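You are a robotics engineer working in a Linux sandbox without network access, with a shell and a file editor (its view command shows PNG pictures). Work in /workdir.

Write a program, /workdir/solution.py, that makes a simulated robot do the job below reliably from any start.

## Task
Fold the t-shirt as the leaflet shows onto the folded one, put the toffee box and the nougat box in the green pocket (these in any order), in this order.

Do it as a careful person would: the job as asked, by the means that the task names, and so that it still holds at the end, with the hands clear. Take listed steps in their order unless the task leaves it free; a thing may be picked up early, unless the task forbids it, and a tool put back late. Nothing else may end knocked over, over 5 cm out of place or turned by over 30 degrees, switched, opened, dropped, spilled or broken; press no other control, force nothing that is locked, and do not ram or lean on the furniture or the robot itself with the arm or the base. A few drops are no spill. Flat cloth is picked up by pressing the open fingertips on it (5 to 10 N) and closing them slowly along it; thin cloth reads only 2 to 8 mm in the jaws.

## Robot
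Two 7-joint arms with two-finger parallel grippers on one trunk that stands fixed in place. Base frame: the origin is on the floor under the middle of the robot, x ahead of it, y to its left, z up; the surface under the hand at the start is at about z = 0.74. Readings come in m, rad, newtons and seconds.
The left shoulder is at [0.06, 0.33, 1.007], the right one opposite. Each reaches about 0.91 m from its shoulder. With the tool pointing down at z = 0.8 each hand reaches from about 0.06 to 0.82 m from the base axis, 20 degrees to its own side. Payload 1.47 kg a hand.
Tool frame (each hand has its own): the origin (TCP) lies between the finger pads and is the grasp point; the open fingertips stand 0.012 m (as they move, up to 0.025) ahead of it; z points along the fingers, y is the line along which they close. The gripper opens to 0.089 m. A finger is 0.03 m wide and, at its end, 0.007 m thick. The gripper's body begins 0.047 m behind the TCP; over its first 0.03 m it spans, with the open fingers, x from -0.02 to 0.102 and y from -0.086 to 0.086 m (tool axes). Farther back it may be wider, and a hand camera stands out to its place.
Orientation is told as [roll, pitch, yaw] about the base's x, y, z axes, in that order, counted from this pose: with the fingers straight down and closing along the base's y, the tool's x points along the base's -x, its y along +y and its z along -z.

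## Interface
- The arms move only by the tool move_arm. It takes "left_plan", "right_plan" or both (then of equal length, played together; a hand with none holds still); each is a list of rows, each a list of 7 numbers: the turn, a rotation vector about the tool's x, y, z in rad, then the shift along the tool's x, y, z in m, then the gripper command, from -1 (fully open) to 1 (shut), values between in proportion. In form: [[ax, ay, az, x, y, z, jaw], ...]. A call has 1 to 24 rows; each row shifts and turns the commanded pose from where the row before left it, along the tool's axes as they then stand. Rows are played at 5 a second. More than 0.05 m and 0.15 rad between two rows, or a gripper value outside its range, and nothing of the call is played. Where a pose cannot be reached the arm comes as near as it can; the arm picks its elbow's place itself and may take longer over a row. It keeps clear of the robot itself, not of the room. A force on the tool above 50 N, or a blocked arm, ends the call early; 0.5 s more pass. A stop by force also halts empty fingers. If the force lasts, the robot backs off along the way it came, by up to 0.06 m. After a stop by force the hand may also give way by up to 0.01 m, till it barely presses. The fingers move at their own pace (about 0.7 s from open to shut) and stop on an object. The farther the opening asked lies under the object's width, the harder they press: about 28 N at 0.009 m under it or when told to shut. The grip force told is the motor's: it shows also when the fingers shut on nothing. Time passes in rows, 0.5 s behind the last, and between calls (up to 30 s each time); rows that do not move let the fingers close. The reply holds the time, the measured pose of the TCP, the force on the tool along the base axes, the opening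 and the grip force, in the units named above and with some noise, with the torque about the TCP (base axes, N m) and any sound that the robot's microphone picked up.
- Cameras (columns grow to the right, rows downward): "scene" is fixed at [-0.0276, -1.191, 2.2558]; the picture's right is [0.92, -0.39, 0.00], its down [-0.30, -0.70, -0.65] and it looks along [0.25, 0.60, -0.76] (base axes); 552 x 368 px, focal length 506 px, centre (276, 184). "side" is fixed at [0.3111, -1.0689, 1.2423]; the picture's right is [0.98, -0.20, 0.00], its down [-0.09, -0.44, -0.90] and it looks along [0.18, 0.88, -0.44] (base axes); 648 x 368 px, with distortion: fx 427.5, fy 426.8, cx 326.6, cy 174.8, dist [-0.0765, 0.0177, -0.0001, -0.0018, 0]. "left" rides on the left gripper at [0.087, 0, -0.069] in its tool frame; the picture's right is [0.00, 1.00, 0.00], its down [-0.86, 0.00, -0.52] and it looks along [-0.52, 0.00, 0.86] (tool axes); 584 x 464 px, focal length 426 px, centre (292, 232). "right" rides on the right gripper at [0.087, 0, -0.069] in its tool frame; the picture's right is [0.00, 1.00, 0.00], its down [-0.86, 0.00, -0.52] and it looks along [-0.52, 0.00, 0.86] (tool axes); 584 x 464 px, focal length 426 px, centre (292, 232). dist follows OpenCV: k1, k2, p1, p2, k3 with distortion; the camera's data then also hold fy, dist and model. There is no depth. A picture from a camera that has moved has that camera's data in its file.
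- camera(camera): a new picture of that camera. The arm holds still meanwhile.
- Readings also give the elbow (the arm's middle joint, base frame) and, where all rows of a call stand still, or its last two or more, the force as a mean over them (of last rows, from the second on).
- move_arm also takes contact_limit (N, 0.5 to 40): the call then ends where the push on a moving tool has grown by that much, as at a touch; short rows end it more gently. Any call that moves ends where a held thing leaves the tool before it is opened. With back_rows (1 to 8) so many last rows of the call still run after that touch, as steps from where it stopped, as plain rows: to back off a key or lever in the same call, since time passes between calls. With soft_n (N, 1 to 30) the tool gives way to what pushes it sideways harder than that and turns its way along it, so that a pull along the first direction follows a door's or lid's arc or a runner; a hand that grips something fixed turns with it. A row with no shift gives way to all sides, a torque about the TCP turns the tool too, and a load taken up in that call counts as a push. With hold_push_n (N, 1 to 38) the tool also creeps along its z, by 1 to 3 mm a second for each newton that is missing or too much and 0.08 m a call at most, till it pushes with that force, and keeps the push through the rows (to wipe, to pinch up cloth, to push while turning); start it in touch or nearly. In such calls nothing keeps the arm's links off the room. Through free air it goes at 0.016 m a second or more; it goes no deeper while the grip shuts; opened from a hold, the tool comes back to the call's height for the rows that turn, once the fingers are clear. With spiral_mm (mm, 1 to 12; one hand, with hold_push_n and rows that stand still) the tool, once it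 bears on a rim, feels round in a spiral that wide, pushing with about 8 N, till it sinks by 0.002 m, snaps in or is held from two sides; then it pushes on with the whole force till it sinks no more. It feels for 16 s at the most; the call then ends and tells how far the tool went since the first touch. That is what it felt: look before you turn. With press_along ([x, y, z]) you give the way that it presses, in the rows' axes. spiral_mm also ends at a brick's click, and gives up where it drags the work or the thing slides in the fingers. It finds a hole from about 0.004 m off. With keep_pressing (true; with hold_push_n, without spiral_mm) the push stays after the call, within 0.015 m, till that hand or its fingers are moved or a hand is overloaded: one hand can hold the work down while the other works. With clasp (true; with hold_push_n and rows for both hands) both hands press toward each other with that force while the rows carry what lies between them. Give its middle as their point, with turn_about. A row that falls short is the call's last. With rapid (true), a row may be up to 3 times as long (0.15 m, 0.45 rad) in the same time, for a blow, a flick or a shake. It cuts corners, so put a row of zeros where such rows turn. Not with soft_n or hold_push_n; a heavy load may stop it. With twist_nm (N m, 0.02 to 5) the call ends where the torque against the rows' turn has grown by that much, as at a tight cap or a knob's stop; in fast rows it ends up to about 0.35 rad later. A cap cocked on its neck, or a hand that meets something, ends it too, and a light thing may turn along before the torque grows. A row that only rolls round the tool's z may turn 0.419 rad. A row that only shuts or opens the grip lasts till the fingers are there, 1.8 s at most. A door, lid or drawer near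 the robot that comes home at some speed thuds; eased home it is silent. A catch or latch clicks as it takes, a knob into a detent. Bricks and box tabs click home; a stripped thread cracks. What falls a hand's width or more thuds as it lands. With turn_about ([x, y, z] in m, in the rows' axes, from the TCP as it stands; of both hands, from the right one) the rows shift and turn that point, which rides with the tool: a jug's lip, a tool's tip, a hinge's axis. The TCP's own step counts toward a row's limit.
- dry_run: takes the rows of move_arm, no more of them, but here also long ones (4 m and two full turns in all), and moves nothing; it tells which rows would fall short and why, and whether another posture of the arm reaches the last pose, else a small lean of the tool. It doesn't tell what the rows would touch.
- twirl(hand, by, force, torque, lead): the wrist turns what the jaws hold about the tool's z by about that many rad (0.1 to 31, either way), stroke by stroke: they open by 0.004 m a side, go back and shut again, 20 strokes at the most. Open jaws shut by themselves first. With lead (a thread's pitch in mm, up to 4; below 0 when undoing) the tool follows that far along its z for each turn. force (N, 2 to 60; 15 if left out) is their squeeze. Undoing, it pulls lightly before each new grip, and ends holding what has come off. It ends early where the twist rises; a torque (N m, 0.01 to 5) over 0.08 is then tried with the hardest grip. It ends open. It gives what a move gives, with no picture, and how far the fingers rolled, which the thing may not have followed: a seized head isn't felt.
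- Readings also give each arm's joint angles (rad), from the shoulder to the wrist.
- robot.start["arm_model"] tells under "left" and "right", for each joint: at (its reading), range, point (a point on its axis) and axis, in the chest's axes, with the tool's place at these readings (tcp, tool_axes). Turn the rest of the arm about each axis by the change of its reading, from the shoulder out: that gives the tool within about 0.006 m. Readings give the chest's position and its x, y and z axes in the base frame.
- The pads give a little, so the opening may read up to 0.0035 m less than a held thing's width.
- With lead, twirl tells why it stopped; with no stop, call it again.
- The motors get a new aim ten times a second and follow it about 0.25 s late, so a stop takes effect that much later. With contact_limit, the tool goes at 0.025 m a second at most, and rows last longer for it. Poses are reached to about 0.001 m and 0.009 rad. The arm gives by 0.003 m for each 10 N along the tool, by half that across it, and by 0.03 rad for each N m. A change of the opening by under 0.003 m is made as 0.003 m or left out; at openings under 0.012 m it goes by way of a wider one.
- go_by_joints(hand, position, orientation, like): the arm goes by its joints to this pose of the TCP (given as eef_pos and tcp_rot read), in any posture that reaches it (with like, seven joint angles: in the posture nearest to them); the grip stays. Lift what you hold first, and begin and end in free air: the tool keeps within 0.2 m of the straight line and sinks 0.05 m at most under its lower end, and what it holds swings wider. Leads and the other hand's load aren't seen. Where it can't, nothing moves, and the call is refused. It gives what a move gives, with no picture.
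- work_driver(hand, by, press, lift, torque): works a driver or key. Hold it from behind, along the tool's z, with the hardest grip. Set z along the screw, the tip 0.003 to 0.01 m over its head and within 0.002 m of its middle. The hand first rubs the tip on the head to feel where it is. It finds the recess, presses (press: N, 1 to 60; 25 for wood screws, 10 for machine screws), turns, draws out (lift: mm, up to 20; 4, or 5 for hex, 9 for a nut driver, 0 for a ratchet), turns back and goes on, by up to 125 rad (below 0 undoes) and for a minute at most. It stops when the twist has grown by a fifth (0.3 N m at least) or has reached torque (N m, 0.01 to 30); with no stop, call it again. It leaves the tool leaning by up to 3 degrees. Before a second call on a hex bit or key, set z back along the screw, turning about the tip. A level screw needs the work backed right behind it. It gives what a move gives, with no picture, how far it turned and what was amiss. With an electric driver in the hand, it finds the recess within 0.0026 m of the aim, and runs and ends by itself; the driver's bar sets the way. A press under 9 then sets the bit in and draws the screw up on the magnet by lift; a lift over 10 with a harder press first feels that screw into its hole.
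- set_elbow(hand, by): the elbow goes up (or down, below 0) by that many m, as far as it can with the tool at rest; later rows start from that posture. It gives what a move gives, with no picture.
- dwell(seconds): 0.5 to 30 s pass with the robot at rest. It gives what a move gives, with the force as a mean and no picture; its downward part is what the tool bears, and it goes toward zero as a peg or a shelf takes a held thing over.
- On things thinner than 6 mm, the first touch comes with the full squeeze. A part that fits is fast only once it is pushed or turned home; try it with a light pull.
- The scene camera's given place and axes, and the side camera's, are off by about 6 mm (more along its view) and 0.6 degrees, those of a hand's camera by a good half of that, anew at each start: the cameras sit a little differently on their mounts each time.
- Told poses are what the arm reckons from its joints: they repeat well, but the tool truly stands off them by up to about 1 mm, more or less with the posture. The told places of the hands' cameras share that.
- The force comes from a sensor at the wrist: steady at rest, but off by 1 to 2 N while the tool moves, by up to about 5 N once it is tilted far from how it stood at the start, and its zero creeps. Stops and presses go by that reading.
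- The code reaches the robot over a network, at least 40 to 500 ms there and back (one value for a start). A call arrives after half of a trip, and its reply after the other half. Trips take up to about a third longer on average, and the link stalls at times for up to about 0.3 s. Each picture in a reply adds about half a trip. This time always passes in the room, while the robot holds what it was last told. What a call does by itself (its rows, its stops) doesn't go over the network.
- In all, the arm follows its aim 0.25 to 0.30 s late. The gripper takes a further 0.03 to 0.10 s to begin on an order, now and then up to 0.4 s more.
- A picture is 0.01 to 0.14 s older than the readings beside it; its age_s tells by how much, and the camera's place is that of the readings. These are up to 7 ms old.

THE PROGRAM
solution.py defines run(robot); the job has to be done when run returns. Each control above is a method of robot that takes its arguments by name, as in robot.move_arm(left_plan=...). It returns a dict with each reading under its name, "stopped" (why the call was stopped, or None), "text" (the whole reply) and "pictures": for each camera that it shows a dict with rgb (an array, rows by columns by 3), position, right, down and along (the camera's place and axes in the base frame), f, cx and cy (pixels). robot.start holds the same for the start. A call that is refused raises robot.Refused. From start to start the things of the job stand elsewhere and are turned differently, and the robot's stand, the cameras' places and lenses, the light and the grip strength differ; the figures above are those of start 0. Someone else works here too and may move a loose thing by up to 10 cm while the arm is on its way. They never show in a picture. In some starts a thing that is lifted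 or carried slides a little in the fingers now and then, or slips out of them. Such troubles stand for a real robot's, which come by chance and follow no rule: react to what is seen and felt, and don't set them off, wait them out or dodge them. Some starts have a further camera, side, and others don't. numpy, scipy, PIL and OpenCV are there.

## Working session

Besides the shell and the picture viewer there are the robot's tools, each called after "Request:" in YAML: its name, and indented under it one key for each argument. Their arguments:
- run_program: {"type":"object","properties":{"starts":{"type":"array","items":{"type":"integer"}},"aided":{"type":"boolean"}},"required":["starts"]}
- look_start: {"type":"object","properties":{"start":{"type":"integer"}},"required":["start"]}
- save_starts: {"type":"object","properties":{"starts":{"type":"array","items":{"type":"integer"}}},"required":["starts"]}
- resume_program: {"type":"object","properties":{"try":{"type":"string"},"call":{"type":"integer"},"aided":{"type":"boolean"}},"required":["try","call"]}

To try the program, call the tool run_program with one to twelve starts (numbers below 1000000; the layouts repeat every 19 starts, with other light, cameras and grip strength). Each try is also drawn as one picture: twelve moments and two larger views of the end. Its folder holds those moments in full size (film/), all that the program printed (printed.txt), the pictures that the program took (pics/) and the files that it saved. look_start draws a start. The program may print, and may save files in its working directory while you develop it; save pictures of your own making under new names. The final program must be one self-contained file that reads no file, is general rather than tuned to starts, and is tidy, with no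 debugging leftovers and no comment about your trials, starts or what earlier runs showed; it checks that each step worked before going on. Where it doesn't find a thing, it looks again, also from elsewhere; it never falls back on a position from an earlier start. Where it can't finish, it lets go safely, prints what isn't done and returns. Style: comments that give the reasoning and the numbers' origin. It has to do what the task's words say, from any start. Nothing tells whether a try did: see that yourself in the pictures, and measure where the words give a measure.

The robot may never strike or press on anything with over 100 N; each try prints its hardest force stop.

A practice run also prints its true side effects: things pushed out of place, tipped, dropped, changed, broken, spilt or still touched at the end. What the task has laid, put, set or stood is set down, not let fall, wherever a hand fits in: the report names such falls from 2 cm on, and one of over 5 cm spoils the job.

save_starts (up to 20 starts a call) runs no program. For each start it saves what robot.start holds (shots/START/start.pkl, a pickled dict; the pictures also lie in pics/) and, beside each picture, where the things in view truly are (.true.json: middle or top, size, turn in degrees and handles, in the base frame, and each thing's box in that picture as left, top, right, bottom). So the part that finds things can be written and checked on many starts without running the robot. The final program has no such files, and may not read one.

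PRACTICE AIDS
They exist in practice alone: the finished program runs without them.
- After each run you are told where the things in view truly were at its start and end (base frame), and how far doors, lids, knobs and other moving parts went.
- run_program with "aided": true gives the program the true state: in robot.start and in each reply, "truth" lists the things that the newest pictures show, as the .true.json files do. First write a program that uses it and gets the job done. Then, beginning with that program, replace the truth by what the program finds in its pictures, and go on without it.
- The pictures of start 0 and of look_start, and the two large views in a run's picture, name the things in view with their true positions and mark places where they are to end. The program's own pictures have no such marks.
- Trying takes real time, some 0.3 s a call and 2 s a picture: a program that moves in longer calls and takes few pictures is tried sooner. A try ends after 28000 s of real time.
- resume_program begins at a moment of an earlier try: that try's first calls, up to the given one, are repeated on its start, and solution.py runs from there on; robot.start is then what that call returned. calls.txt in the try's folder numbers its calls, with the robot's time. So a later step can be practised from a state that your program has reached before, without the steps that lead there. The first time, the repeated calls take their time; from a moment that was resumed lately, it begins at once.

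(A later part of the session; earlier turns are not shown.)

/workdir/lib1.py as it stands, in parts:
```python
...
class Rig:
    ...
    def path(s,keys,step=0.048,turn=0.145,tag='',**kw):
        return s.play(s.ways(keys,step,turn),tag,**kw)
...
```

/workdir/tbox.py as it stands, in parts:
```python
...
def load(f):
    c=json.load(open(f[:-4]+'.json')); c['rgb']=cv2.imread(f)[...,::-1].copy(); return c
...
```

Request:
run_program:
  starts: [5115,5820,6165,5045,4191,5277,5450,3908,4149,6152]

```text
start 5115: the program ran to its end; ended at 394 s after 197 calls; force stops 0; side effects: none; picture: runs/045_start5115/film.png
truly, at the start (base frame, m): red t-shirt middle [0.441, -0.003, 0.742], its own corners (two of the hem, then the upper outer ends) [[0.215, 0.17, 0.742], [0.205, -0.163, 0.742], [0.548, -0.259, 0.743], [0.563, 0.246, 0.743]], the middle of its top edge [0.644, -0.009, 0.742], 100% lying open; toffee box middle [0.397, 0.39, 0.751], turned -152.0 degrees; green pocket top [0.57, -0.427, 0.744], turned -90.0 degrees; nougat box middle [0.35, 0.27, 0.75], turned -33.0 degrees; folded red t-shirt middle [0.39, -0.426, 0.754], turned -90.0 degrees; gift tray middle [0.428, -0.427, 0.754], turned -90.0 degrees
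truly, at the end (base frame, m): red t-shirt middle [0.38, -0.425, 0.776], its own corners (two of the hem, then the upper outer ends) [[0.483, -0.381, 0.774], [0.466, -0.45, 0.766], [0.413, -0.379, 0.776], [0.412, -0.492, 0.782]], the middle of its top edge [0.495, -0.429, 0.766], 26% lying open; toffee box middle [0.569, -0.38, 0.755], turned 90.0 degrees; green pocket top [0.569, -0.427, 0.744], turned -90.0 degrees; nougat box middle [0.569, -0.489, 0.754], turned -90.0 degrees; gift tray middle [0.428, -0.427, 0.754], turned -90.0 degrees; folded red t-shirt middle [0.39, -0.427, 0.754], turned -90.0 degrees; folding leaflet middle [0.748, -0.463, 0.873], turned -96.0 degrees

start 5820: the program ran to its end; ended at 433 s after 198 calls; force stops 0; side effects: none; picture: runs/045_start5820/film.png
truly, at the start (base frame, m): red t-shirt middle [0.501, 0.02, 0.742], its own corners (two of the hem, then the upper outer ends) [[0.27, 0.187, 0.742], [0.27, -0.146, 0.742], [0.616, -0.232, 0.743], [0.616, 0.272, 0.743]], the middle of its top edge [0.704, 0.02, 0.742], 100% lying open; toffee box middle [0.435, 0.323, 0.751], turned -130.0 degrees; green pocket top [0.618, -0.399, 0.744], turned -83.0 degrees; nougat box middle [0.539, 0.41, 0.75], turned -53.0 degrees; folded red t-shirt middle [0.439, -0.42, 0.754], turned -83.0 degrees; gift tray middle [0.477, -0.416, 0.754], turned -83.0 degrees
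truly, at the end (base frame, m): red t-shirt middle [0.425, -0.422, 0.777], its own corners (two of the hem, then the upper outer ends) [[0.521, -0.38, 0.767], [0.524, -0.432, 0.769], [0.448, -0.375, 0.774], [0.459, -0.484, 0.781]], the middle of its top edge [0.534, -0.412, 0.766], 25% lying open; toffee box middle [0.623, -0.455, 0.755], turned 98.0 degrees; green pocket top [0.617, -0.398, 0.744], turned -83.0 degrees; nougat box middle [0.607, -0.352, 0.754], turned -83.0 degrees; gift tray middle [0.477, -0.416, 0.754], turned -83.0 degrees; folded red t-shirt middle [0.44, -0.421, 0.754], turned -83.0 degrees; folding leaflet middle [0.821, -0.385, 0.873], turned -89.0 degrees

start 6165: the program ran to its end; ended at 397 s after 201 calls; force stops 0; side effects: none; picture: runs/045_start6165/film.png
truly, at the start (base frame, m): red t-shirt middle [0.434, 0.046, 0.742], its own corners (two of the hem, then the upper outer ends) [[0.205, 0.217, 0.742], [0.2, -0.116, 0.742], [0.545, -0.208, 0.743], [0.553, 0.296, 0.743]], the middle of its top edge [0.637, 0.043, 0.742], 100% lying open; toffee box middle [0.304, 0.283, 0.751], turned -48.0 degrees; green pocket top [0.574, -0.419, 0.744], turned -95.0 degrees; nougat box middle [0.425, 0.348, 0.75], turned 63.0 degrees; folding leaflet middle [0.763, -0.392, 0.873], turned -87.0 degrees; gift tray middle [0.433, -0.407, 0.754], turned -95.0 degrees; folded red t-shirt middle [0.395, -0.403, 0.754], turned -95.0 degrees
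truly, at the end (base frame, m): red t-shirt middle [0.384, -0.399, 0.777], its own corners (two of the hem, then the upper outer ends) [[0.434, -0.375, 0.766], [0.446, -0.419, 0.766], [0.409, -0.343, 0.78], [0.412, -0.459, 0.782]], the middle of its top edge [0.489, -0.412, 0.766], 26% lying open; toffee box middle [0.57, -0.475, 0.755], turned -95.0 degrees; green pocket top [0.575, -0.418, 0.744], turned -94.0 degrees; nougat box middle [0.576, -0.368, 0.754], turned -95.0 degrees; gift tray middle [0.434, -0.407, 0.754], turned -94.0 degrees; folded red t-shirt middle [0.396, -0.403, 0.754], turned -95.0 degrees; folding leaflet middle [0.763, -0.392, 0.873], turned -87.0 degrees

start 5045: the program ran to its end; ended at 404 s after 210 calls; force stops 0; side effects: none; picture: runs/045_start5045/film.png
truly, at the start (base frame, m): red t-shirt middle [0.501, -0.03, 0.742], its own corners (two of the hem, then the upper outer ends) [[0.269, 0.137, 0.742], [0.27, -0.196, 0.742], [0.616, -0.282, 0.743], [0.616, 0.223, 0.743]], the middle of its top edge [0.704, -0.03, 0.742], 100% lying open; toffee box middle [0.486, 0.333, 0.751], turned -122.0 degrees; green pocket top [0.604, -0.436, 0.744], turned -89.0 degrees; nougat box middle [0.641, 0.304, 0.75], turned -164.0 degrees; folded red t-shirt middle [0.424, -0.44, 0.754], turned -89.0 degrees; gift tray middle [0.463, -0.439, 0.754], turned -89.0 degrees
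truly, at the end (base frame, m): red t-shirt middle [0.403, -0.44, 0.777], its own corners (two of the hem, then the upper outer ends) [[0.504, -0.392, 0.767], [0.501, -0.463, 0.77], [0.429, -0.4, 0.774], [0.433, -0.508, 0.783]], the middle of its top edge [0.52, -0.445, 0.766], 27% lying open; toffee box middle [0.603, -0.494, 0.755], turned 91.0 degrees; green pocket top [0.605, -0.434, 0.744], turned -88.0 degrees; nougat box middle [0.601, -0.392, 0.754], turned 91.0 degrees; gift tray middle [0.463, -0.439, 0.754], turned -88.0 degrees; folded red t-shirt middle [0.425, -0.439, 0.754], turned -88.0 degrees; folding leaflet middle [0.792, -0.461, 0.873], turned -91.0 degrees

start 4191: the program ran to its end; ended at 434 s after 198 calls; force stops 0; side effects: none; picture: runs/045_start4191/film.png
truly, at the start (base frame, m): red t-shirt middle [0.502, -0.005, 0.742], its own corners (two of the hem, then the upper outer ends) [[0.267, 0.157, 0.742], [0.274, -0.176, 0.742], [0.622, -0.255, 0.743], [0.611, 0.249, 0.743]], the middle of its top edge [0.705, -0.001, 0.742], 100% lying open; toffee box middle [0.61, 0.311, 0.751], turned -37.0 degrees; green pocket top [0.591, -0.476, 0.744], turned -89.0 degrees; nougat box middle [0.446, 0.338, 0.75], turned -123.0 degrees; folded red t-shirt middle [0.411, -0.48, 0.754], turned -89.0 degrees; gift tray middle [0.45, -0.479, 0.754], turned -89.0 degrees
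truly, at the end (base frame, m): red t-shirt middle [0.396, -0.478, 0.777], its own corners (two of the hem, then the upper outer ends) [[0.476, -0.462, 0.766], [0.491, -0.495, 0.767], [0.42, -0.435, 0.775], [0.425, -0.535, 0.78]], the middle of its top edge [0.506, -0.477, 0.766], 26% lying open; toffee box middle [0.59, -0.535, 0.755], turned -89.0 degrees; green pocket top [0.591, -0.476, 0.744], turned -88.0 degrees; nougat box middle [0.586, -0.433, 0.754], turned 92.0 degrees; gift tray middle [0.45, -0.48, 0.754], turned -88.0 degrees; folded red t-shirt middle [0.412, -0.481, 0.754], turned -89.0 degrees; folding leaflet middle [0.779, -0.475, 0.873], turned -96.0 degrees

start 5277: the program ran to its end; ended at 397 s after 204 calls; force stops 0; side effects: none; picture: runs/045_start5277/film.png
truly, at the start (base frame, m): red t-shirt middle [0.451, 0.02, 0.742], its own corners (two of the hem, then the upper outer ends) [[0.22, 0.187, 0.742], [0.22, -0.146, 0.742], [0.566, -0.232, 0.743], [0.566, 0.272, 0.743]], the middle of its top edge [0.654, 0.02, 0.742], 100% lying open; toffee box middle [0.268, 0.322, 0.751], turned -149.0 degrees; green pocket top [0.568, -0.384, 0.744], turned -92.0 degrees; nougat box middle [0.661, 0.258, 0.75], turned 41.0 degrees; folded red t-shirt middle [0.388, -0.376, 0.754], turned -93.0 degrees; gift tray middle [0.427, -0.378, 0.754], turned -92.0 degrees
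truly, at the end (base frame, m): red t-shirt middle [0.37, -0.376, 0.776], its own corners (two of the hem, then the upper outer ends) [[0.46, -0.334, 0.766], [0.479, -0.419, 0.772], [0.379, -0.337, 0.775], [0.398, -0.43, 0.779]], the middle of its top edge [0.477, -0.365, 0.768], 27% lying open; toffee box middle [0.563, -0.439, 0.755], turned 89.0 degrees; green pocket top [0.567, -0.384, 0.744], turned -92.0 degrees; nougat box middle [0.565, -0.332, 0.754], turned -92.0 degrees; gift tray middle [0.426, -0.379, 0.754], turned -92.0 degrees; folded red t-shirt middle [0.388, -0.377, 0.754], turned -92.0 degrees; folding leaflet middle [0.763, -0.373, 0.873], turned -87.0 degrees

start 5450: the program ran to its end; ended at 405 s after 186 calls; force stops 0; side effects: none; picture: runs/045_start5450/film.png
truly, at the start (base frame, m): red t-shirt middle [0.453, -0.002, 0.742], its own corners (two of the hem, then the upper outer ends) [[0.22, 0.163, 0.742], [0.223, -0.17, 0.742], [0.57, -0.253, 0.743], [0.566, 0.251, 0.743]], the middle of its top edge [0.656, 0.0, 0.742], 100% lying open; toffee box middle [0.332, 0.259, 0.751], turned 3.0 degrees; green pocket top [0.555, -0.483, 0.744], turned -90.0 degrees; nougat box middle [0.588, 0.341, 0.75], turned -91.0 degrees; folded red t-shirt middle [0.375, -0.483, 0.754], turned -90.0 degrees; gift tray middle [0.414, -0.483, 0.754], turned -90.0 degrees; folding leaflet middle [0.726, -0.446, 0.873], turned -86.0 degrees
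truly, at the end (base frame, m): red t-shirt middle [0.363, -0.485, 0.777], its own corners (two of the hem, then the upper outer ends) [[0.422, -0.446, 0.766], [0.433, -0.506, 0.766], [0.393, -0.438, 0.775], [0.392, -0.545, 0.784]], the middle of its top edge [0.472, -0.489, 0.766], 25% lying open; toffee box middle [0.552, -0.542, 0.755], turned -90.0 degrees; green pocket top [0.555, -0.482, 0.744], turned -90.0 degrees; nougat box middle [0.553, -0.437, 0.754], turned -90.0 degrees; gift tray middle [0.414, -0.484, 0.754], turned -90.0 degrees; folded red t-shirt middle [0.376, -0.483, 0.754], turned -90.0 degrees; folding leaflet middle [0.726, -0.446, 0.873], turned -86.0 degrees

start 3908: the program ran to its end; ended at 447 s after 212 calls; force stops 0; side effects: none; picture: runs/045_start3908/film.png
truly, at the start (base frame, m): red t-shirt middle [0.551, -0.03, 0.742], its own corners (two of the hem, then the upper outer ends) [[0.319, 0.137, 0.742], [0.32, -0.196, 0.742], [0.666, -0.282, 0.743], [0.666, 0.223, 0.743]], the middle of its top edge [0.754, -0.03, 0.742], 100% lying open; toffee box middle [0.403, 0.303, 0.751], turned -105.0 degrees; green pocket top [0.652, -0.517, 0.744], turned -105.0 degrees; nougat box middle [0.674, 0.319, 0.75], turned -43.0 degrees; folded red t-shirt middle [0.478, -0.471, 0.754], turned -105.0 degrees; gift tray middle [0.515, -0.481, 0.754], turned -105.0 degrees
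truly, at the end (base frame, m): red t-shirt middle [0.465, -0.468, 0.775], its own corners (two of the hem, then the upper outer ends) [[0.568, -0.459, 0.769], [0.558, -0.527, 0.77], [0.495, -0.418, 0.781], [0.485, -0.54, 0.78]], the middle of its top edge [0.58, -0.492, 0.766], 28% lying open; toffee box middle [0.639, -0.574, 0.755], turned 76.0 degrees; green pocket top [0.654, -0.516, 0.744], turned -104.0 degrees; nougat box middle [0.661, -0.472, 0.754], turned -104.0 degrees; gift tray middle [0.516, -0.482, 0.754], turned -104.0 degrees; folded red t-shirt middle [0.48, -0.472, 0.754], turned -104.0 degrees; folding leaflet middle [0.865, -0.456, 0.873], turned -89.0 degrees

start 4149: the program ran to its end; ended at 506 s after 225 calls; force stops 0; side effects: none; picture: runs/045_start4149/film.png
truly, at the start (base frame, m): red t-shirt middle [0.516, -0.004, 0.742], its own corners (two of the hem, then the upper outer ends) [[0.285, 0.164, 0.742], [0.284, -0.169, 0.742], [0.63, -0.257, 0.743], [0.632, 0.248, 0.743]], the middle of its top edge [0.719, -0.005, 0.742], 100% lying open; toffee box middle [0.4, 0.322, 0.751], turned -11.0 degrees; green pocket top [0.611, -0.52, 0.744], turned -98.0 degrees; nougat box middle [0.648, 0.279, 0.75], turned 157.0 degrees; folded red t-shirt middle [0.433, -0.493, 0.754], turned -99.0 degrees
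truly, at the end (base frame, m): red t-shirt middle [0.419, -0.483, 0.777], its own corners (two of the hem, then the upper outer ends) [[0.447, -0.448, 0.766], [0.472, -0.525, 0.766], [0.449, -0.446, 0.779], [0.444, -0.542, 0.782]], the middle of its top edge [0.523, -0.508, 0.766], 26% lying open; toffee box middle [0.601, -0.575, 0.755], turned -98.0 degrees; green pocket top [0.61, -0.52, 0.744], turned -98.0 degrees; nougat box middle [0.614, -0.468, 0.754], turned 82.0 degrees; gift tray middle [0.47, -0.499, 0.754], turned -98.0 degrees; folded red t-shirt middle [0.433, -0.494, 0.754], turned -99.0 degrees; folding leaflet middle [0.789, -0.455, 0.873], turned -90.0 degrees

start 6152: the program ran to its end; ended at 412 s after 192 calls; force stops 0; side effects: none; picture: runs/045_start6152/film.png
truly, at the start (base frame, m): red t-shirt middle [0.451, -0.08, 0.742], its own corners (two of the hem, then the upper outer ends) [[0.22, 0.087, 0.742], [0.22, -0.246, 0.742], [0.566, -0.332, 0.743], [0.566, 0.173, 0.743]], the middle of its top edge [0.654, -0.08, 0.742], 100% lying open; toffee box middle [0.43, 0.218, 0.751], turned -171.0 degrees; green pocket top [0.55, -0.513, 0.744], turned -95.0 degrees; nougat box middle [0.343, 0.15, 0.75], turned -100.0 degrees; gift tray middle [0.409, -0.5, 0.754], turned -95.0 degrees; folded red t-shirt middle [0.371, -0.495, 0.754], turned -96.0 degrees; folding leaflet middle [0.764, -0.446, 0.873], turned -86.0 degrees
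truly, at the end (base frame, m): red t-shirt middle [0.359, -0.491, 0.775], its own corners (two of the hem, then the upper outer ends) [[0.46, -0.456, 0.772], [0.456, -0.535, 0.77], [0.39, -0.452, 0.773], [0.391, -0.538, 0.778]], the middle of its top edge [0.476, -0.502, 0.766], 29% lying open; toffee box middle [0.546, -0.572, 0.755], turned 85.0 degrees; green pocket top [0.552, -0.513, 0.744], turned -95.0 degrees; nougat box middle [0.554, -0.467, 0.754], turned 86.0 degrees; gift tray middle [0.411, -0.5, 0.754], turned -95.0 degrees; folded red t-shirt middle [0.374, -0.497, 0.754], turned -95.0 degrees; folding leaflet middle [0.764, -0.446, 0.873], turned -86.0 degrees
```

```bash
cd /workdir; cat runs/045_*/printed.txt; python3 ev.py 045; cat ev.py
```

```text
3908 13 over L R far near     4   3   9   7  maxL maxR   6   2  union 0.184 x 0.229 fill 0.90  calls 212 
4149 7 over L R far near    12  -2   1   2  maxL maxR  12  -3  union 0.189 x 0.222 fill 0.91  calls 225 
4191 11 over L R far near     7  -1   2   6  maxL maxR   7  -3  union 0.184 x 0.227 fill 0.92  calls 198 
5045 10 over L R far near     1   2   3  12  maxL maxR   6   1  union 0.187 x 0.233 fill 0.90  calls 210 
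5115 4 over L R far near     2  -2   8   1  maxL maxR   3  -3  union 0.179 x 0.225 fill 0.92  calls 197 
5277 14 over L R far near     9   4   5   6  maxL maxR   8   4  union 0.191 x 0.228 fill 0.90  calls 204 
5450 16 over L R far near     0   3   5  -0  maxL maxR   1   3  union 0.183 x 0.223 fill 0.92  calls 186 
5820 6 over L R far near     1  -1   2   3  maxL maxR   3  -3  union 0.179 x 0.222 fill 0.92  calls 198 
6152 15 over L R far near    13   4   8   8  maxL maxR  13   4  union 0.196 x 0.235 fill 0.92  calls 192 
6165 9 over L R far near     6   3   0   0  maxL maxR   6   1  union 0.188 x 0.219 fill 0.92  calls 201 
import sys,glob,re,json,cv2,numpy as np,vis,runpy
S=runpy.run_path('old/r044/solution.py')
PILES={0:(.361,-.505,5.5),1:(.53,-.356,6),2:(.356,-.354,-3),3:(.452,-.389,1),5:(.375,-.517,5),7:(.434,-.493,-8.5),8:(.425,-.497,-7),12:(.413,-.534,6),13:(.479,-.471,-15),15:(.372,-.496,-5.5),17:(.379,-.454,-13.5),18:(.516,-.342,1),11:(.411,-.48,1),16:(.375,-.483,0)}
ims=[]
for d in sorted(glob.glob('runs/%s_start*'%sys.argv[1]),key=lambda d:int(d.split('start')[1])):
    n=int(d.split('start')[1]); P=[]
    for f in sorted(glob.glob(d+'/pics/*_right.png')):
        p=vis.loadpic(f); pos=np.array(p['position'])
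        if pos[1]<-.27 and p['along'][2]<-.97 and abs(p['right'][1])>.97 and pos[2]>1.17: P.append((f,p))
    def outline(p,z):
        p={k:(np.array(v) if isinstance(v,list) else v) for k,v in p.items()}
        rgb,seen=S['from_above'](p,z); c=S['patches'](S['is_red'](rgb),seen,.02)
        c=[q for q in c if q.centre[1]<-.27 and not len(q.cut)]
        return c[0] if c else None
    P=[(f,p) for f,p in P if outline(p,.773)]
    pile=S['align_packet'](outline(P[0][1],.76)); p=[q for f,q in P if abs(q['position'][2]-1.21)<.012][-1]
    b=outline(p,.775); b.turn_to(pile.angle)
    lr=[s*(b.edge(k,pile.near+.03,pile.far-.04)-getattr(pile,k)) for k,s in(('left',1),('right',-1))]
    print(n,n%19,'over L R far near %5.0f %3.0f %3.0f %3.0f'%tuple(1000*np.array([*lr,b.a.max()-pile.far,pile.near-b.a.min()])),' maxL maxR %3.0f %3.0f'%(1000*(b.b.max()-pile.b.max()),1000*(pile.b.min()-b.b.min())),' union %.3f x %.3f fill %.2f'%(np.ptp(b.b),np.ptp(b.a),b.area/np.ptp(b.b)/np.ptp(b.a)),' calls',len(open(d+'/calls.txt').readlines()),open(d+'/printed.txt').read().strip())
    N=370;h=.15;t=h-(np.arange(N)+.5)*2*h/N
    W=pile.centre+t[:,None,None]*pile.u+t[None,:,None]*pile.v
    off=np.dstack([W,np.full((N,N),.775)])-p['position']; dp=off@np.array(p['along'])
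    im=cv2.remap(np.ascontiguousarray(p['rgb'][...,::-1]),(p['cx']+p['f']*(off@np.array(p['right']))/dp-.5).astype(np.float32),(p['cy']+p['f']*(off@np.array(p['down']))/dp-.5).astype(np.float32),cv2.INTER_CUBIC)
    k=N/2/h; cv2.rectangle(im,(int(N/2-.09*k),int(N/2-.11*k)),(int(N/2+.09*k),int(N/2+.11*k)),(0,255,255),1)
    cv2.putText(im,'%d (%d)'%(n,n%19),(4,16),0,.5,(0,255,255),1); ims.append(im)
while len(ims)%4: ims.append(ims[0]*0)
cv2.imwrite('v/a.png',np.vstack([np.hstack(ims[i:i+4]) for i in range(0,len(ims),4)]))
```

View /workdir/v/a.png

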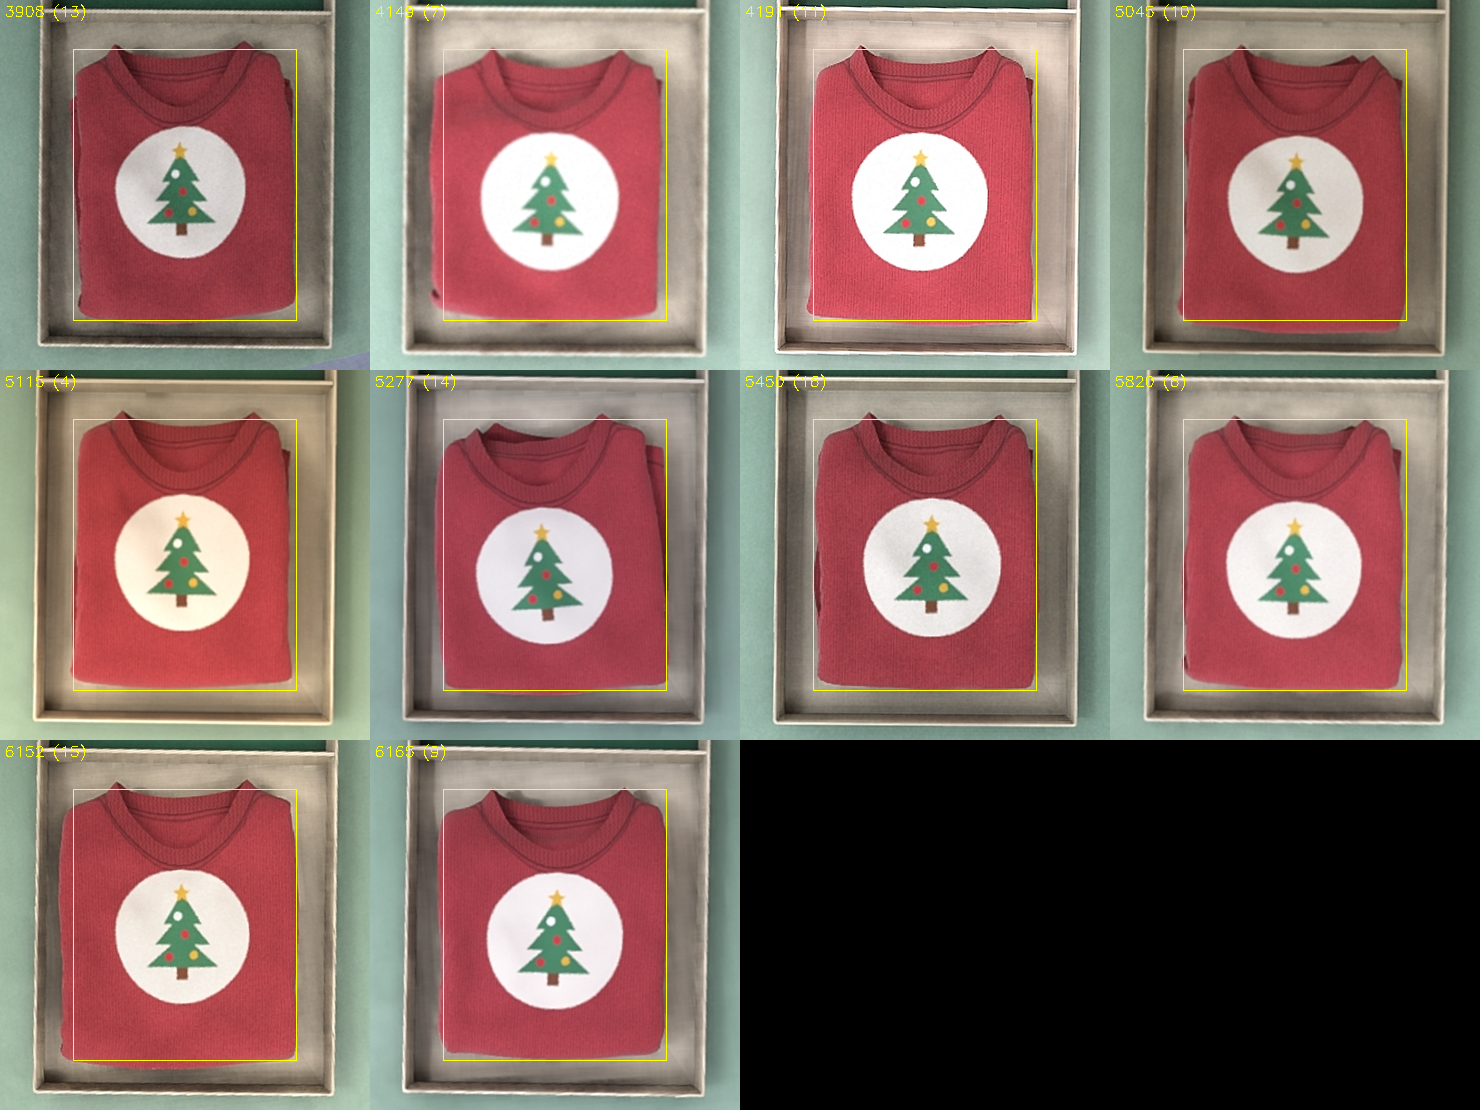

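```bash
cd /workdir && ls runs/045_start4149 runs/045_start4149/film; ls runs/045_start4149/pics | grep png | tr '\n' ' '; echo; for d in runs/045_*; do echo $d $(grep -c go_by_joints $d/calls.txt) $(grep -c camera $d/calls.txt); grep -v move_arm $d/calls.txt | awk '{printf "%s%s(%d) ", substr($4,1,1), $1, $2}'; echo; done; cat runs/045_start4149/pics/*_right.json | head -30
```

```text
runs/045_start4149:
calls.txt
film
film.png
pics
printed.txt
solution.py

runs/045_start4149/film:
00_0s.png
01_34s.png
02_58s.png
03_81s.png
04_106s.png
05_141s.png
06_180s.png
07_226s.png
08_281s.png
09_333s.png
10_412s.png
11_506s.png
000_left.png 000_right.png 000_scene.png 000_side.png 007_right.png 010_right.png 023_right.png 026_right.png 038_right.png 046_right.png 060_right.png 069_right.png 075_right.png 087_right.png 090_right.png 095_right.png 112_right.png 157_right.png 160_right.png 164_right.png 169_left.png 171_left.png 182_left.png 187_right.png 200_left.png 205_right.png 219_right.png 223_left.png 225_left.png 227_left.png 235_left.png 237_left.png 251_right.png 253_right.png 266_right.png 
runs/045_start3908 12 30
g2(5) g3(11) c5(14) c7(17) c9(21) c18(51) c20(55) c29(80) g31(87) g32(93) c34(96) c44(123) c51(140) g53(146) g54(149) c56(152) c66(173) c68(176) g70(179) g71(181) c73(184) c87(217) c127(286) c130(291) c133(298) g136(304) c138(306) c140(310) c148(323) c150(327) g160(346) c162(350) c164(353) c177(379) g179(384) c181(386) c183(389) c185(392) g196(414) c198(418) c200(421) c212(446) 
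runs/045_start4149 14 31
g2(7) g3(15) c5(17) c7(21) c16(54) c18(57) c27(83) g29(94) g30(100) c32(104) c42(134) c49(152) g51(157) g52(161) c54(165) c64(188) c66(192) g68(197) g69(198) c71(201) c85(236) c125(305) c128(311) c131(318) g134(325) c136(327) c138(330) c148(347) g150(351) c152(356) g162(375) c164(379) g166(386) c168(390) c181(417) g183(421) c185(423) c187(427) c189(430) c196(442) c198(445) g209(469) c211(474) c213(478) c225(505) 
runs/045_start4191 12 26
g2(5) g3(6) c5(9) c7(13) c16(43) c18(47) c27(72) g29(77) g30(83) c32(86) c42(117) c49(134) g51(140) g52(143) c54(147) c64(170) c66(173) g68(177) g69(179) c71(181) c85(215) c125(281) c128(288) c131(296) g134(303) c136(305) c138(308) g149(332) c151(337) c153(340) c165(365) g167(369) c169(371) c171(375) g182(400) c184(404) c186(409) c198(434) 
runs/045_start5045 12 29
g2(5) g3(7) c5(9) c7(11) c9(13) c18(42) c20(46) c29(69) g31(75) g32(81) c34(84) c44(110) c51(126) g53(131) g54(134) c56(138) c66(159) c68(162) g70(166) g71(167) c73(169) c87(201) c127(261) c130(266) c133(273) g136(279) c138(280) c140(284) g151(305) c153(308) c155(311) c168(336) g170(339) c172(341) c174(344) c181(354) c183(356) g194(376) c196(379) c198(382) c210(403) 
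runs/045_start5115 12 26
g2(5) g3(6) c5(10) c7(13) c16(41) c18(44) c27(69) g29(76) g30(82) c32(86) c42(109) c49(125) g51(131) g52(133) c54(137) c64(160) c66(163) g68(168) g69(170) c71(173) c85(204) c125(265) c128(271) c131(277) g134(285) c136(286) c138(289) c147(301) g149(305) c151(310) c164(334) g166(337) c168(339) c170(342) g181(363) c183(367) c185(370) c197(393) 
runs/045_start5277 12 29
g2(7) g3(8) c5(10) c7(12) c9(15) c18(45) c20(49) c29(71) g31(78) g32(85) c34(87) c44(110) c51(126) g53(130) g54(134) c56(137) c66(158) c68(161) c70(162) g72(166) g73(168) c75(170) c89(199) c129(261) c132(267) c135(273) g138(281) c140(282) c142(285) g153(306) c155(309) c157(312) c169(336) g171(340) c173(342) c175(344) c177(348) g188(369) c190(372) c192(375) c204(397) 
runs/045_start5450 12 24
g2(5) g3(6) c5(9) c7(12) c16(42) c18(46) c27(71) g29(77) g30(83) c32(87) c42(111) c49(128) g51(133) g52(137) c54(140) c64(167) c66(171) g68(176) g69(177) c71(180) c85(213) c125(283) c128(289) c131(296) g134(303) c136(304) g138(308) c140(313) c153(340) g155(343) c157(346) c159(350) g170(373) c172(377) c174(382) c186(405) 
runs/045_start5820 12 26
g2(6) g3(8) c5(10) c7(14) c16(45) c18(48) c27(74) g29(83) g30(89) c32(92) c42(115) c49(132) g51(138) g52(141) c54(144) c64(167) c66(171) g68(175) g69(177) c71(179) c85(213) c125(284) c128(290) c131(297) g134(306) c136(308) c138(311) g149(335) c151(339) c153(343) c165(368) g167(372) c169(375) c171(378) g182(402) c184(406) c186(409) c198(433) 
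runs/045_start6152 12 27
g2(5) g3(6) c5(10) c7(13) c9(16) c18(47) c20(51) c29(76) g31(82) g32(88) c34(91) c44(123) c51(140) g53(146) g54(148) c56(152) c66(176) c68(180) g70(185) g71(187) c73(190) c87(223) c127(292) c130(299) c133(306) g136(311) c138(313) c140(316) g151(337) c153(340) c155(343) c167(366) g169(370) c171(373) c173(375) c175(378) g177(382) c179(386) c192(411) 
runs/045_start6165 12 27
g2(7) g3(8) c5(10) c7(12) c9(16) c18(45) c20(48) c29(71) g31(79) g32(84) c34(87) c44(112) c51(128) g53(133) g54(135) c56(139) c66(159) c68(163) g70(167) g71(168) c73(172) c87(202) c127(261) c130(267) c133(274) g136(280) c138(282) c140(285) g151(307) c153(310) c155(313) c167(334) g169(337) c171(340) c173(343) g184(365) c186(368) c188(371) c201(396) 
{"position": [0.3562, -0.1352, 1.0925], "right": [0.0014, 1.0, 0.0006], "down": [0.8562, -0.0015, 0.5168], "along": [0.5168, -0.0002, -0.8562], "f": 426.4, "cx": 292.0, "cy": 232.0, "age_s": 0.041}{"position": [0.4649, -0.0016, 1.3374], "right": [-0.0065, -1.0, -0.0063], "down": [-0.9981, 0.0061, 0.0614], "along": [-0.0614, 0.0067, -0.9981], "f": 426.4, "cx": 292.0, "cy": 232.0, "age_s": 0.019}{"position": [0.422, 0.0267, 0.9182], "right": [-0.0074, -1.0, -0.0052], "down": [-0.8565, 0.0036, 0.5162], "along": [-0.5161, 0.0083, -0.8565], "f": 426.4, "cx": 292.0, "cy": 232.0, "age_s": 0.025}{"position": [0.493, 0.016, 1.287], "right": [-0.0027, -1.0, -0.0071], "down": [-0.9985, 0.0023, 0.0552], "along": [-0.0552, 0.0073, -0.9985], "f": 426.4, "cx": 292.0, "cy": 232.0, "age_s": 0.029}{"position": [0.4175, 0.046, 0.9181], "right": [0.0008, -1.0, -0.0049], "down": [-0.8549, -0.0032, 0.5187], "along": [-0.5187, 0.0038, -0.8549], "f": 426.4, "cx": 292.0, "cy": 232.0, "age_s": 0.035}{"position": [0.4926, -0.0206, 1.2864], "right": [-0.0024, -1.0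, -0.0027], "down": [-0.9985, 0.0023, 0.055], "along": [-0.055, 0.0028, -0.9985], "f": 426.4, "cx": 292.0, "cy": 232.0, "age_s": 0.043}{"position": [0.2751, -0.1749, 0.9147], "right": [-0.9886, 0.0537, -0.141], "down": [-0.0376, 0.8175, 0.5747], "along": [0.1461, 0.5733, -0.8062], "f": 426.4, "cx": 292.0, "cy": 232.0, "age_s": 0.022}{"position": [0.6017, -0.0349, 1.1966], "right": [0.0041, -1.0, -0.0056], "down": [-0.9984, -0.0044, 0.0571], "along": [-0.0572, 0.0054, -0.9984], "f": 426.4, "cx": 292.0, "cy": 232.0, "age_s": 0.032}{"position": [0.4621, -0.0349, 1.1959], "right": [-0.0019, -1.0, -0.0043], "down": [-0.9985, 0.0017, 0.0555], "along": [-0.0555, 0.0044, -0.9985], "f": 426.4, "cx": 292.0, "cy": 232.0, "age_s": 0.024}{"position": [0.5845, -0.1931, 0.916], "right": [-0.9792, 0.1113, 0.1698], "down": [0.1889, 0.8054, 0.562], "along": [-0.0743, 0.5823, -0.8095], "f": 426.4, "cx": 292.0, "cy": 232.0, "age_s": 0.026}{"position": [0.3607, -0.0072, 1.1966], "right": [-0.0025, -1.0, 0.004], "down": [-0.9986, 0.0026, 0.0527], "along": [-0.0527, -0.004, -0.9986], "f": 426.4, "cx": 292.0, "cy": 232.0, "age_s": 0.017}{"position": [0.4033, -0.4474, 1.238], "right": [-0.0031, -1.0, 0.004], "down": [-0.9986, 0.0033, 0.053], "along": [-0.053, -0.0039, -0.9986], "f": 426.4, "cx": 292.0, "cy": 232.0, "age_s": 0.032}{"position": [0.5003, -0.1251, 0.9224], "right": [-0.0848, -0.9409, -0.3279], "down": [-0.8668, -0.0926, 0.49], "along": [-0.4914, 0.3257, -0.8078], "f": 426.4, "cx": 292.0, "cy": 232.0, "age_s": 0.044}{"position": [0.4178, -0.4918, 1.2159], "right": [-0.0004, -1.0, -0.0035], "down": [-0.9984, 0.0002, 0.0561], "along": [-0.0561, 0.0035, -0.9984], "f": 426.4, "cx": 292.0, "cy": 232.0, "age_s": 0.016}{"position": [0.4165, -0.4913, 1.2164], "right": [0.0008, -1.0, -0.0006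], "down": [-0.9987, -0.0008, 0.0509], "along": [-0.0509, 0.0006, -0.9987], "f": 426.4, "cx": 292.0, "cy": 232.0, "age_s": 0.015}{"position": [0.6138, -0.4982, 1.0669], "right": [-1.0, 0.0005, -0.0009], "down": [0.0004, 0.9986, 0.0531], "along": [0.001, 0.0531, -0.9986], "f": 426.4, "cx": 292.0, "cy": 232.0, "age_s": 0.04}{"position": [0.6125, -0.5403, 1.0669], "right": [1.0, 0.0039, 0.005], "down": [0.0035, -0.9985, 0.0543], "along": [0.0052, -0.0543, -0.9985], "f": 426.4, "cx": 292.0, "cy": 232.0, "age_s": 0.038}{"position": [0.5145, 0.1959, 0.911], "right": [-0.2104, -0.9777, -0.0033], "down": [-0.8391, 0.1789, 0.5137], "along": [-0.5016, 0.1108, -0.858], "f": 426.4, "cx": 292.0, "cy": 232.0, "age_s": 0.035}{"position": [0.5185, 0.171, 0.9096], "right": [-0.2709, -0.9626, 0.0019], "down": [-0.822, 0.2324, 0.5199], "along": [-0.5009, 0.1392, -0.8543], "f": 426.4, "cx": 292.0, "cy": 232.0, "age_s": 0.025}{"position": [0.5926, -0.5184, 1.1359], "right": [-0.0005, -1.0, 0.0042], "down": [-0.9987, 0.0006, 0.052], "along": [-0.052, -0.0042, -0.9987], "f": 426.4, "cx": 292.0, "cy": 232.0, "age_s": 0.025}{"position": [0.4638, 0.0181, 1.2359], "right": [-0.0027, -1.0, -0.0021], "down": [-0.9985, 0.0026, 0.0545], "along": [-0.0545, 0.0023, -0.9985], "f": 426.4, "cx": 292.0, "cy": 232.0, "age_s": 0.018}{"position": [0.565, -0.0112, 0.9123], "right": [-0.3751, -0.927, -0.0014], "down": [-0.7936, 0.3202, 0.5174], "along": [-0.4791, 0.1951, -0.8558], "f": 426.4, "cx": 292.0, "cy": 232.0, "age_s": 0.033}{"position": [0.5953, -0.5203, 1.1357], "right": [-0.0003, -1.0, -0.0011], "down": [-0.9982, 0.0002, 0.0605], "along": [-0.0605, 0.001, -0.9982], "f": 426.4, "cx": 292.0, "cy": 232.0, "age_s": 0.036}
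```

View /workdir/runs/045_start4149/film.png

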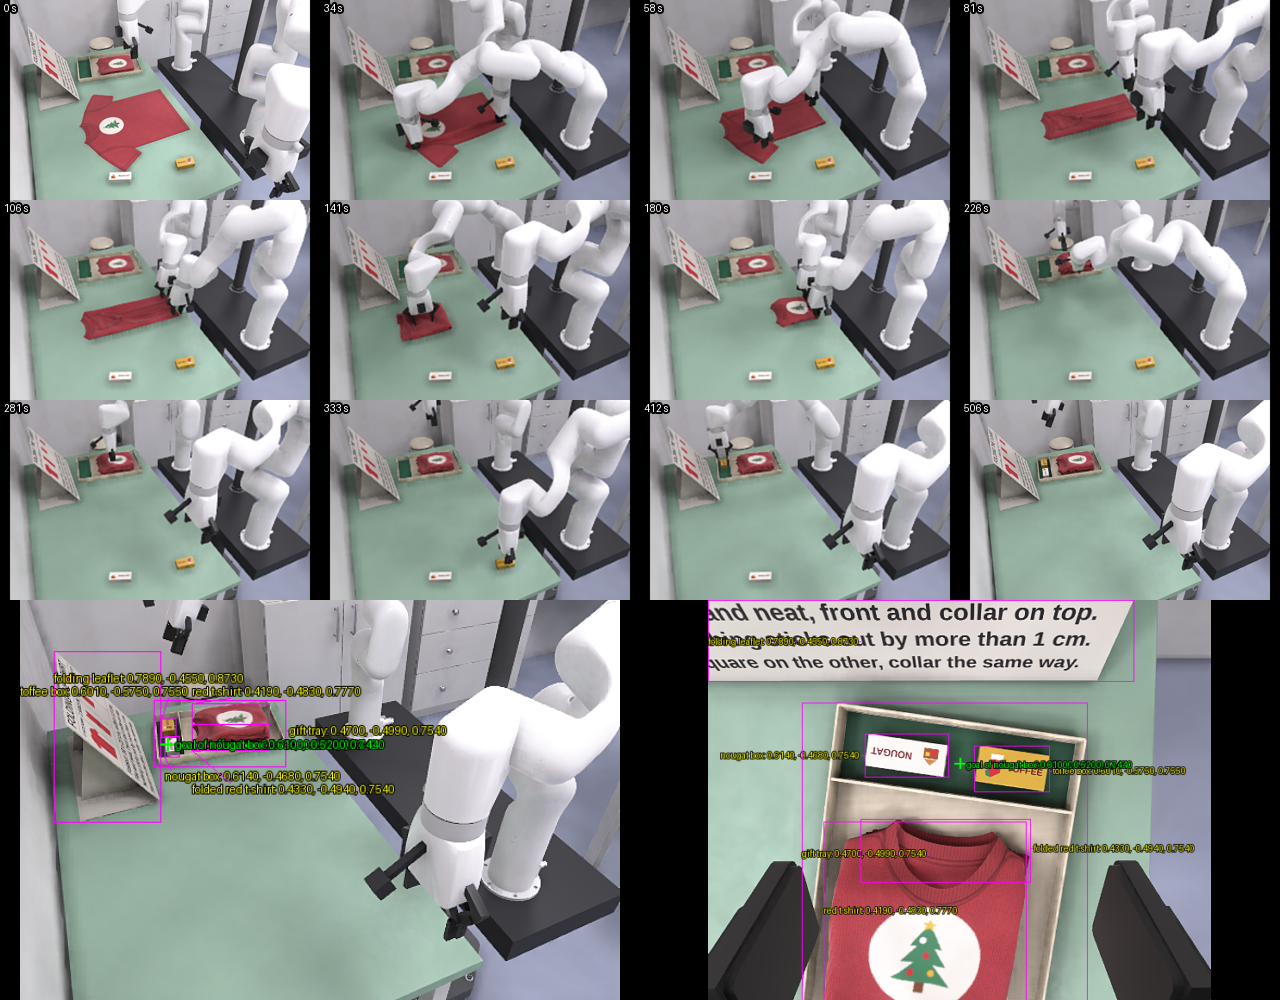

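```bash
cd /workdir && cat > /tmp/seq.py <<'E'
import glob,json,sys,os,cv2,numpy as np
for d in sorted(glob.glob('runs/045_*')):
    out=[]
    for f in sorted(glob.glob(d+'/pics/*.json')):
        n=int(os.path.basename(f)[:3])
        if n<165 or 'true' in f: continue
        p=json.load(open(f)); x,y,z=p['position']
        out.append('%d%s%s(%.2f,%.2f)'%(n,os.path.basename(f)[4].upper(),'hov' if z<1.06 and p['along'][2]>-.97 else 'pk' if y<-.28 else 'sur',x,y))
    print(d[-4:],' '.join(out))
ims=[]
for s,names in (('4149',['171_left','182_left','227_left','235_left']),):
    for n in names:
        im=cv2.imread('runs/045_start%s/pics/%s.png'%(s,n)); im=cv2.resize(im,(365,290)); cv2.putText(im,s+' '+n,(4,16),0,.5,(0,255,255),1); ims.append(im)
cv2.imwrite('v/b.png',np.hstack(ims))
E
python3 /tmp/seq.py
```

```text
3908 166Rpk(0.64,-0.53) 172Lsur(0.46,0.30) 174Lhov(0.42,0.39) 183Lsur(0.39,0.30) 185Lhov(0.51,0.38) 198Rsur(0.46,0.02) 201Rhov(0.51,0.13) 215Rpk(0.64,-0.52) 219Lsur(0.46,0.30) 221Lsur(0.62,0.30) 223Lhov(0.74,0.26) 238Rsur(0.46,0.02) 240Rhov(0.54,-0.05) 253Rpk(0.63,-0.52)
4149 169Lsur(0.46,0.30) 171Lhov(0.49,0.31) 182Lsur(0.43,0.15) 187Rhov(0.51,0.20) 200Lsur(0.45,0.12) 205Rhov(0.52,0.17) 219Rpk(0.59,-0.52) 223Lsur(0.46,0.30) 225Lsur(0.62,0.30) 227Lhov(0.73,0.24) 235Lsur(0.63,0.28) 237Lhov(0.76,0.19) 251Rsur(0.46,0.02) 253Rhov(0.56,-0.01) 266Rpk(0.60,-0.52)
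4191 168Lsur(0.46,0.30) 170Lhov(0.69,0.26) 185Rsur(0.46,0.02) 187Rhov(0.55,-0.03) 200Rpk(0.57,-0.48) 205Lsur(0.46,0.30) 207Lhov(0.50,0.41) 221Rsur(0.46,0.02) 223Rhov(0.53,0.09) 237Rpk(0.57,-0.48)
5045 165Rpk(0.60,-0.45) 170Lsur(0.46,0.30) 172Lhov(0.54,0.41) 187Rsur(0.46,0.02) 189Rhov(0.52,0.09) 203Rpk(0.58,-0.44) 208Lsur(0.46,0.30) 210Lhov(0.73,0.34) 217Lsur(0.62,0.31) 219Lhov(0.69,0.29) 233Rsur(0.46,0.02) 236Rhov(0.56,0.04) 249Rpk(0.58,-0.44)
5115 168Lsur(0.46,0.30) 170Lhov(0.42,0.22) 180Lsur(0.33,0.27) 184Rhov(0.42,0.21) 198Rpk(0.55,-0.43) 202Lsur(0.46,0.30) 205Lhov(0.48,0.43) 219Rsur(0.46,0.02) 221Rhov(0.55,0.05) 234Rpk(0.55,-0.43)
5277 166Rpk(0.57,-0.41) 171Lsur(0.46,0.30) 173Lhov(0.36,0.37) 188Rsur(0.46,0.02) 190Rhov(0.56,0.06) 203Rpk(0.55,-0.39) 207Lsur(0.46,0.30) 210Lsur(0.62,0.30) 212Lhov(0.73,0.31) 226Rsur(0.46,0.02) 228Rhov(0.55,0.08) 241Rpk(0.55,-0.39)
5450 168Lsur(0.46,0.30) 172Rhov(0.42,0.27) 187Rpk(0.54,-0.48) 191Lsur(0.46,0.30) 193Lhov(0.59,0.26) 208Rsur(0.46,0.02) 210Rhov(0.48,-0.07) 223Rpk(0.54,-0.48)
5820 169Lsur(0.46,0.30) 171Lhov(0.49,0.39) 186Rsur(0.46,0.02) 188Rhov(0.54,0.08) 201Rpk(0.60,-0.40) 205Lsur(0.46,0.30) 208Lhov(0.59,0.34) 222Rsur(0.46,0.02) 224Rhov(0.53,-0.05) 237Rpk(0.60,-0.40)
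6152 166Rpk(0.55,-0.53) 172Lsur(0.46,0.30) 174Lhov(0.51,0.24) 188Rsur(0.46,0.02) 190Rhov(0.56,0.04) 204Rpk(0.53,-0.51) 208Lsur(0.46,0.30) 210Lsur(0.62,0.30) 212Lsur(0.31,0.30) 217Rhov(0.35,0.24) 231Rpk(0.53,-0.51)
6165 170Lsur(0.46,0.30) 172Lhov(0.37,0.21) 186Rsur(0.46,0.02) 189Rhov(0.54,-0.05) 202Rpk(0.56,-0.42) 206Lsur(0.46,0.30) 208Lhov(0.46,0.43) 223Rsur(0.46,0.02) 225Rhov(0.52,0.10) 239Rpk(0.56,-0.42)
```

View /workdir/v/b.png

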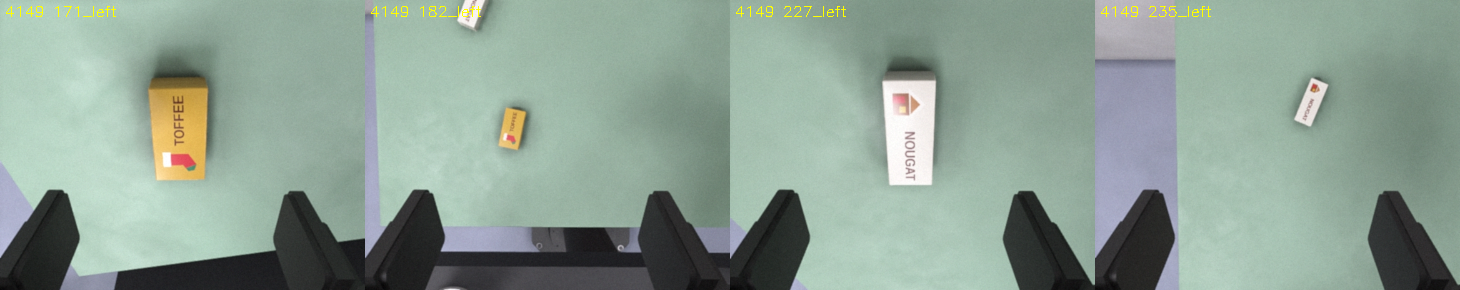

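```bash
cd /workdir && mkdir -p old/r045 && cp solution.py old/r045/ && cmp solution.py runs/045_start4149/solution.py && p(){ echo "== $1"; sed -n "$2,$3p" runs/045_start$1/calls.txt | awk '{printf "%s:%s:%s ", $1,$2,substr($4,1,1)}'; echo; }; p 4149 138 148; p 4149 152 164; p 4149 189 196; p 3908 140 148; p 5045 174 181; p 5115 138 147; p 5820 138 151
cat > solution.py <<'E'
def run(robot):
    s = robot.start
    print(s['stopped'], '|', s['left_finger_gap'], s['right_finger_gap'], s['left_eef_pos'], s['right_eef_pos'], s['left_force'], s['right_force'])
E
```

```text
== 4149
138:330.9:c 139:333.0:m 140:335.6:m 141:337.3:m 142:338.6:m 143:340.8:m 144:342.2:m 145:343.5:m 146:345.0:m 147:346.6:m 148:347.0:c 
== 4149
152:356.6:c 153:358.9:m 154:361.5:m 155:364.0:m 156:365.2:m 157:366.9:m 158:368.2:m 159:369.4:m 160:370.9:m 161:374.3:m 162:375.9:g 163:379.4:m 164:379.7:c 
== 4149
189:430.9:c 190:433.1:m 191:435.8:m 192:437.1:m 193:438.3:m 194:439.8:m 195:441.7:m 196:442.0:c 
== 3908
140:310.6:c 141:312.4:m 142:315.0:m 143:316.9:m 144:318.0:m 145:319.2:m 146:320.5:m 147:323.3:m 148:323.4:c 
== 5045
174:344.2:c 175:345.8:m 176:348.4:m 177:349.4:m 178:350.6:m 179:352.6:m 180:354.3:m 181:354.4:c 
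== 5115
138:289.4:c 139:291.1:m 140:293.6:m 141:295.1:m 142:296.5:m 143:297.6:m 144:298.6:m 145:299.9:m 146:301.8:m 147:301.9:c 
== 5820
138:311.2:c 139:312.6:m 140:315.3:m 141:317.1:m 142:318.3:m 143:321.7:m 144:324.7:m 145:325.9:m 146:327.3:m 147:328.6:m 148:332.4:m 149:335.2:g 150:339.2:m 151:339.4:c 
```

Request:
resume_program:
  try: "045_start4149"
  call: 143

```text
start 4149: the program ran to its end; ended at 341 s after 0 calls; force stops 0; side effects: none; picture: runs/046_start4149/film.png
truly, at the start (base frame, m): red t-shirt middle [0.516, -0.004, 0.742], its own corners (two of the hem, then the upper outer ends) [[0.285, 0.164, 0.742], [0.284, -0.169, 0.742], [0.63, -0.257, 0.743], [0.632, 0.248, 0.743]], the middle of its top edge [0.719, -0.005, 0.742], 100% lying open; toffee box middle [0.4, 0.322, 0.751], turned -11.0 degrees; green pocket top [0.611, -0.52, 0.744], turned -98.0 degrees; nougat box middle [0.648, 0.279, 0.75], turned 157.0 degrees; folded red t-shirt middle [0.433, -0.493, 0.754], turned -99.0 degrees
truly, at the end (base frame, m): red t-shirt middle [0.42, -0.482, 0.777], its own corners (two of the hem, then the upper outer ends) [[0.448, -0.447, 0.766], [0.472, -0.525, 0.766], [0.45, -0.446, 0.779], [0.445, -0.541, 0.782]], the middle of its top edge [0.527, -0.507, 0.766], 26% lying open; toffee box middle [0.427, 0.213, 0.751], turned -12.0 degrees; green pocket top [0.611, -0.52, 0.744], turned -98.0 degrees; nougat box middle [0.648, 0.279, 0.75], turned 157.0 degrees; folded red t-shirt middle [0.434, -0.493, 0.754], turned -99.0 degrees; gift tray middle [0.471, -0.499, 0.754], turned -98.0 degrees; folding leaflet middle [0.789, -0.455, 0.873], turned -90.0 degrees
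stopped in row 8 (left hand): the held thing left the tool; the commanded pose is now the measured one | 0.0 0.0888 [0.4443, 0.15, 0.8199] [0.4205, -0.5002, 1.0244] [0.6, -0.9, -0.9] [0.2, -0.2, 0.5]
```

Request:
resume_program:
  try: "045_start4149"
  call: 157

```text
start 4149: the program ran to its end; ended at 371 s after 0 calls; force stops 0; side effects: none; picture: runs/047_start4149/film.png
truly, at the start (base frame, m): red t-shirt middle [0.516, -0.004, 0.742], its own corners (two of the hem, then the upper outer ends) [[0.285, 0.164, 0.742], [0.284, -0.169, 0.742], [0.63, -0.257, 0.743], [0.632, 0.248, 0.743]], the middle of its top edge [0.719, -0.005, 0.742], 100% lying open; toffee box middle [0.4, 0.322, 0.751], turned -11.0 degrees; green pocket top [0.611, -0.52, 0.744], turned -98.0 degrees; nougat box middle [0.648, 0.279, 0.75], turned 157.0 degrees; folded red t-shirt middle [0.433, -0.493, 0.754], turned -99.0 degrees
truly, at the end (base frame, m): red t-shirt middle [0.42, -0.482, 0.777], its own corners (two of the hem, then the upper outer ends) [[0.448, -0.447, 0.766], [0.472, -0.525, 0.766], [0.45, -0.446, 0.779], [0.445, -0.541, 0.782]], the middle of its top edge [0.527, -0.507, 0.766], 26% lying open; toffee box middle [0.47, 0.04, 0.751], turned -12.0 degrees; green pocket top [0.611, -0.52, 0.744], turned -98.0 degrees; nougat box middle [0.648, 0.279, 0.75], turned 157.0 degrees; gift tray middle [0.471, -0.499, 0.754], turned -98.0 degrees; folding leaflet middle [0.789, -0.455, 0.873], turned -90.0 degrees; folded red t-shirt middle [0.434, -0.493, 0.754], turned -99.0 degrees
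None | 0.0888 0.0 [0.4202, 0.4996, 1.0251] [0.6106, -0.5128, 0.8172] [0.3, -0.4, -0.7] [0.4, -0.4, 0.1]
```

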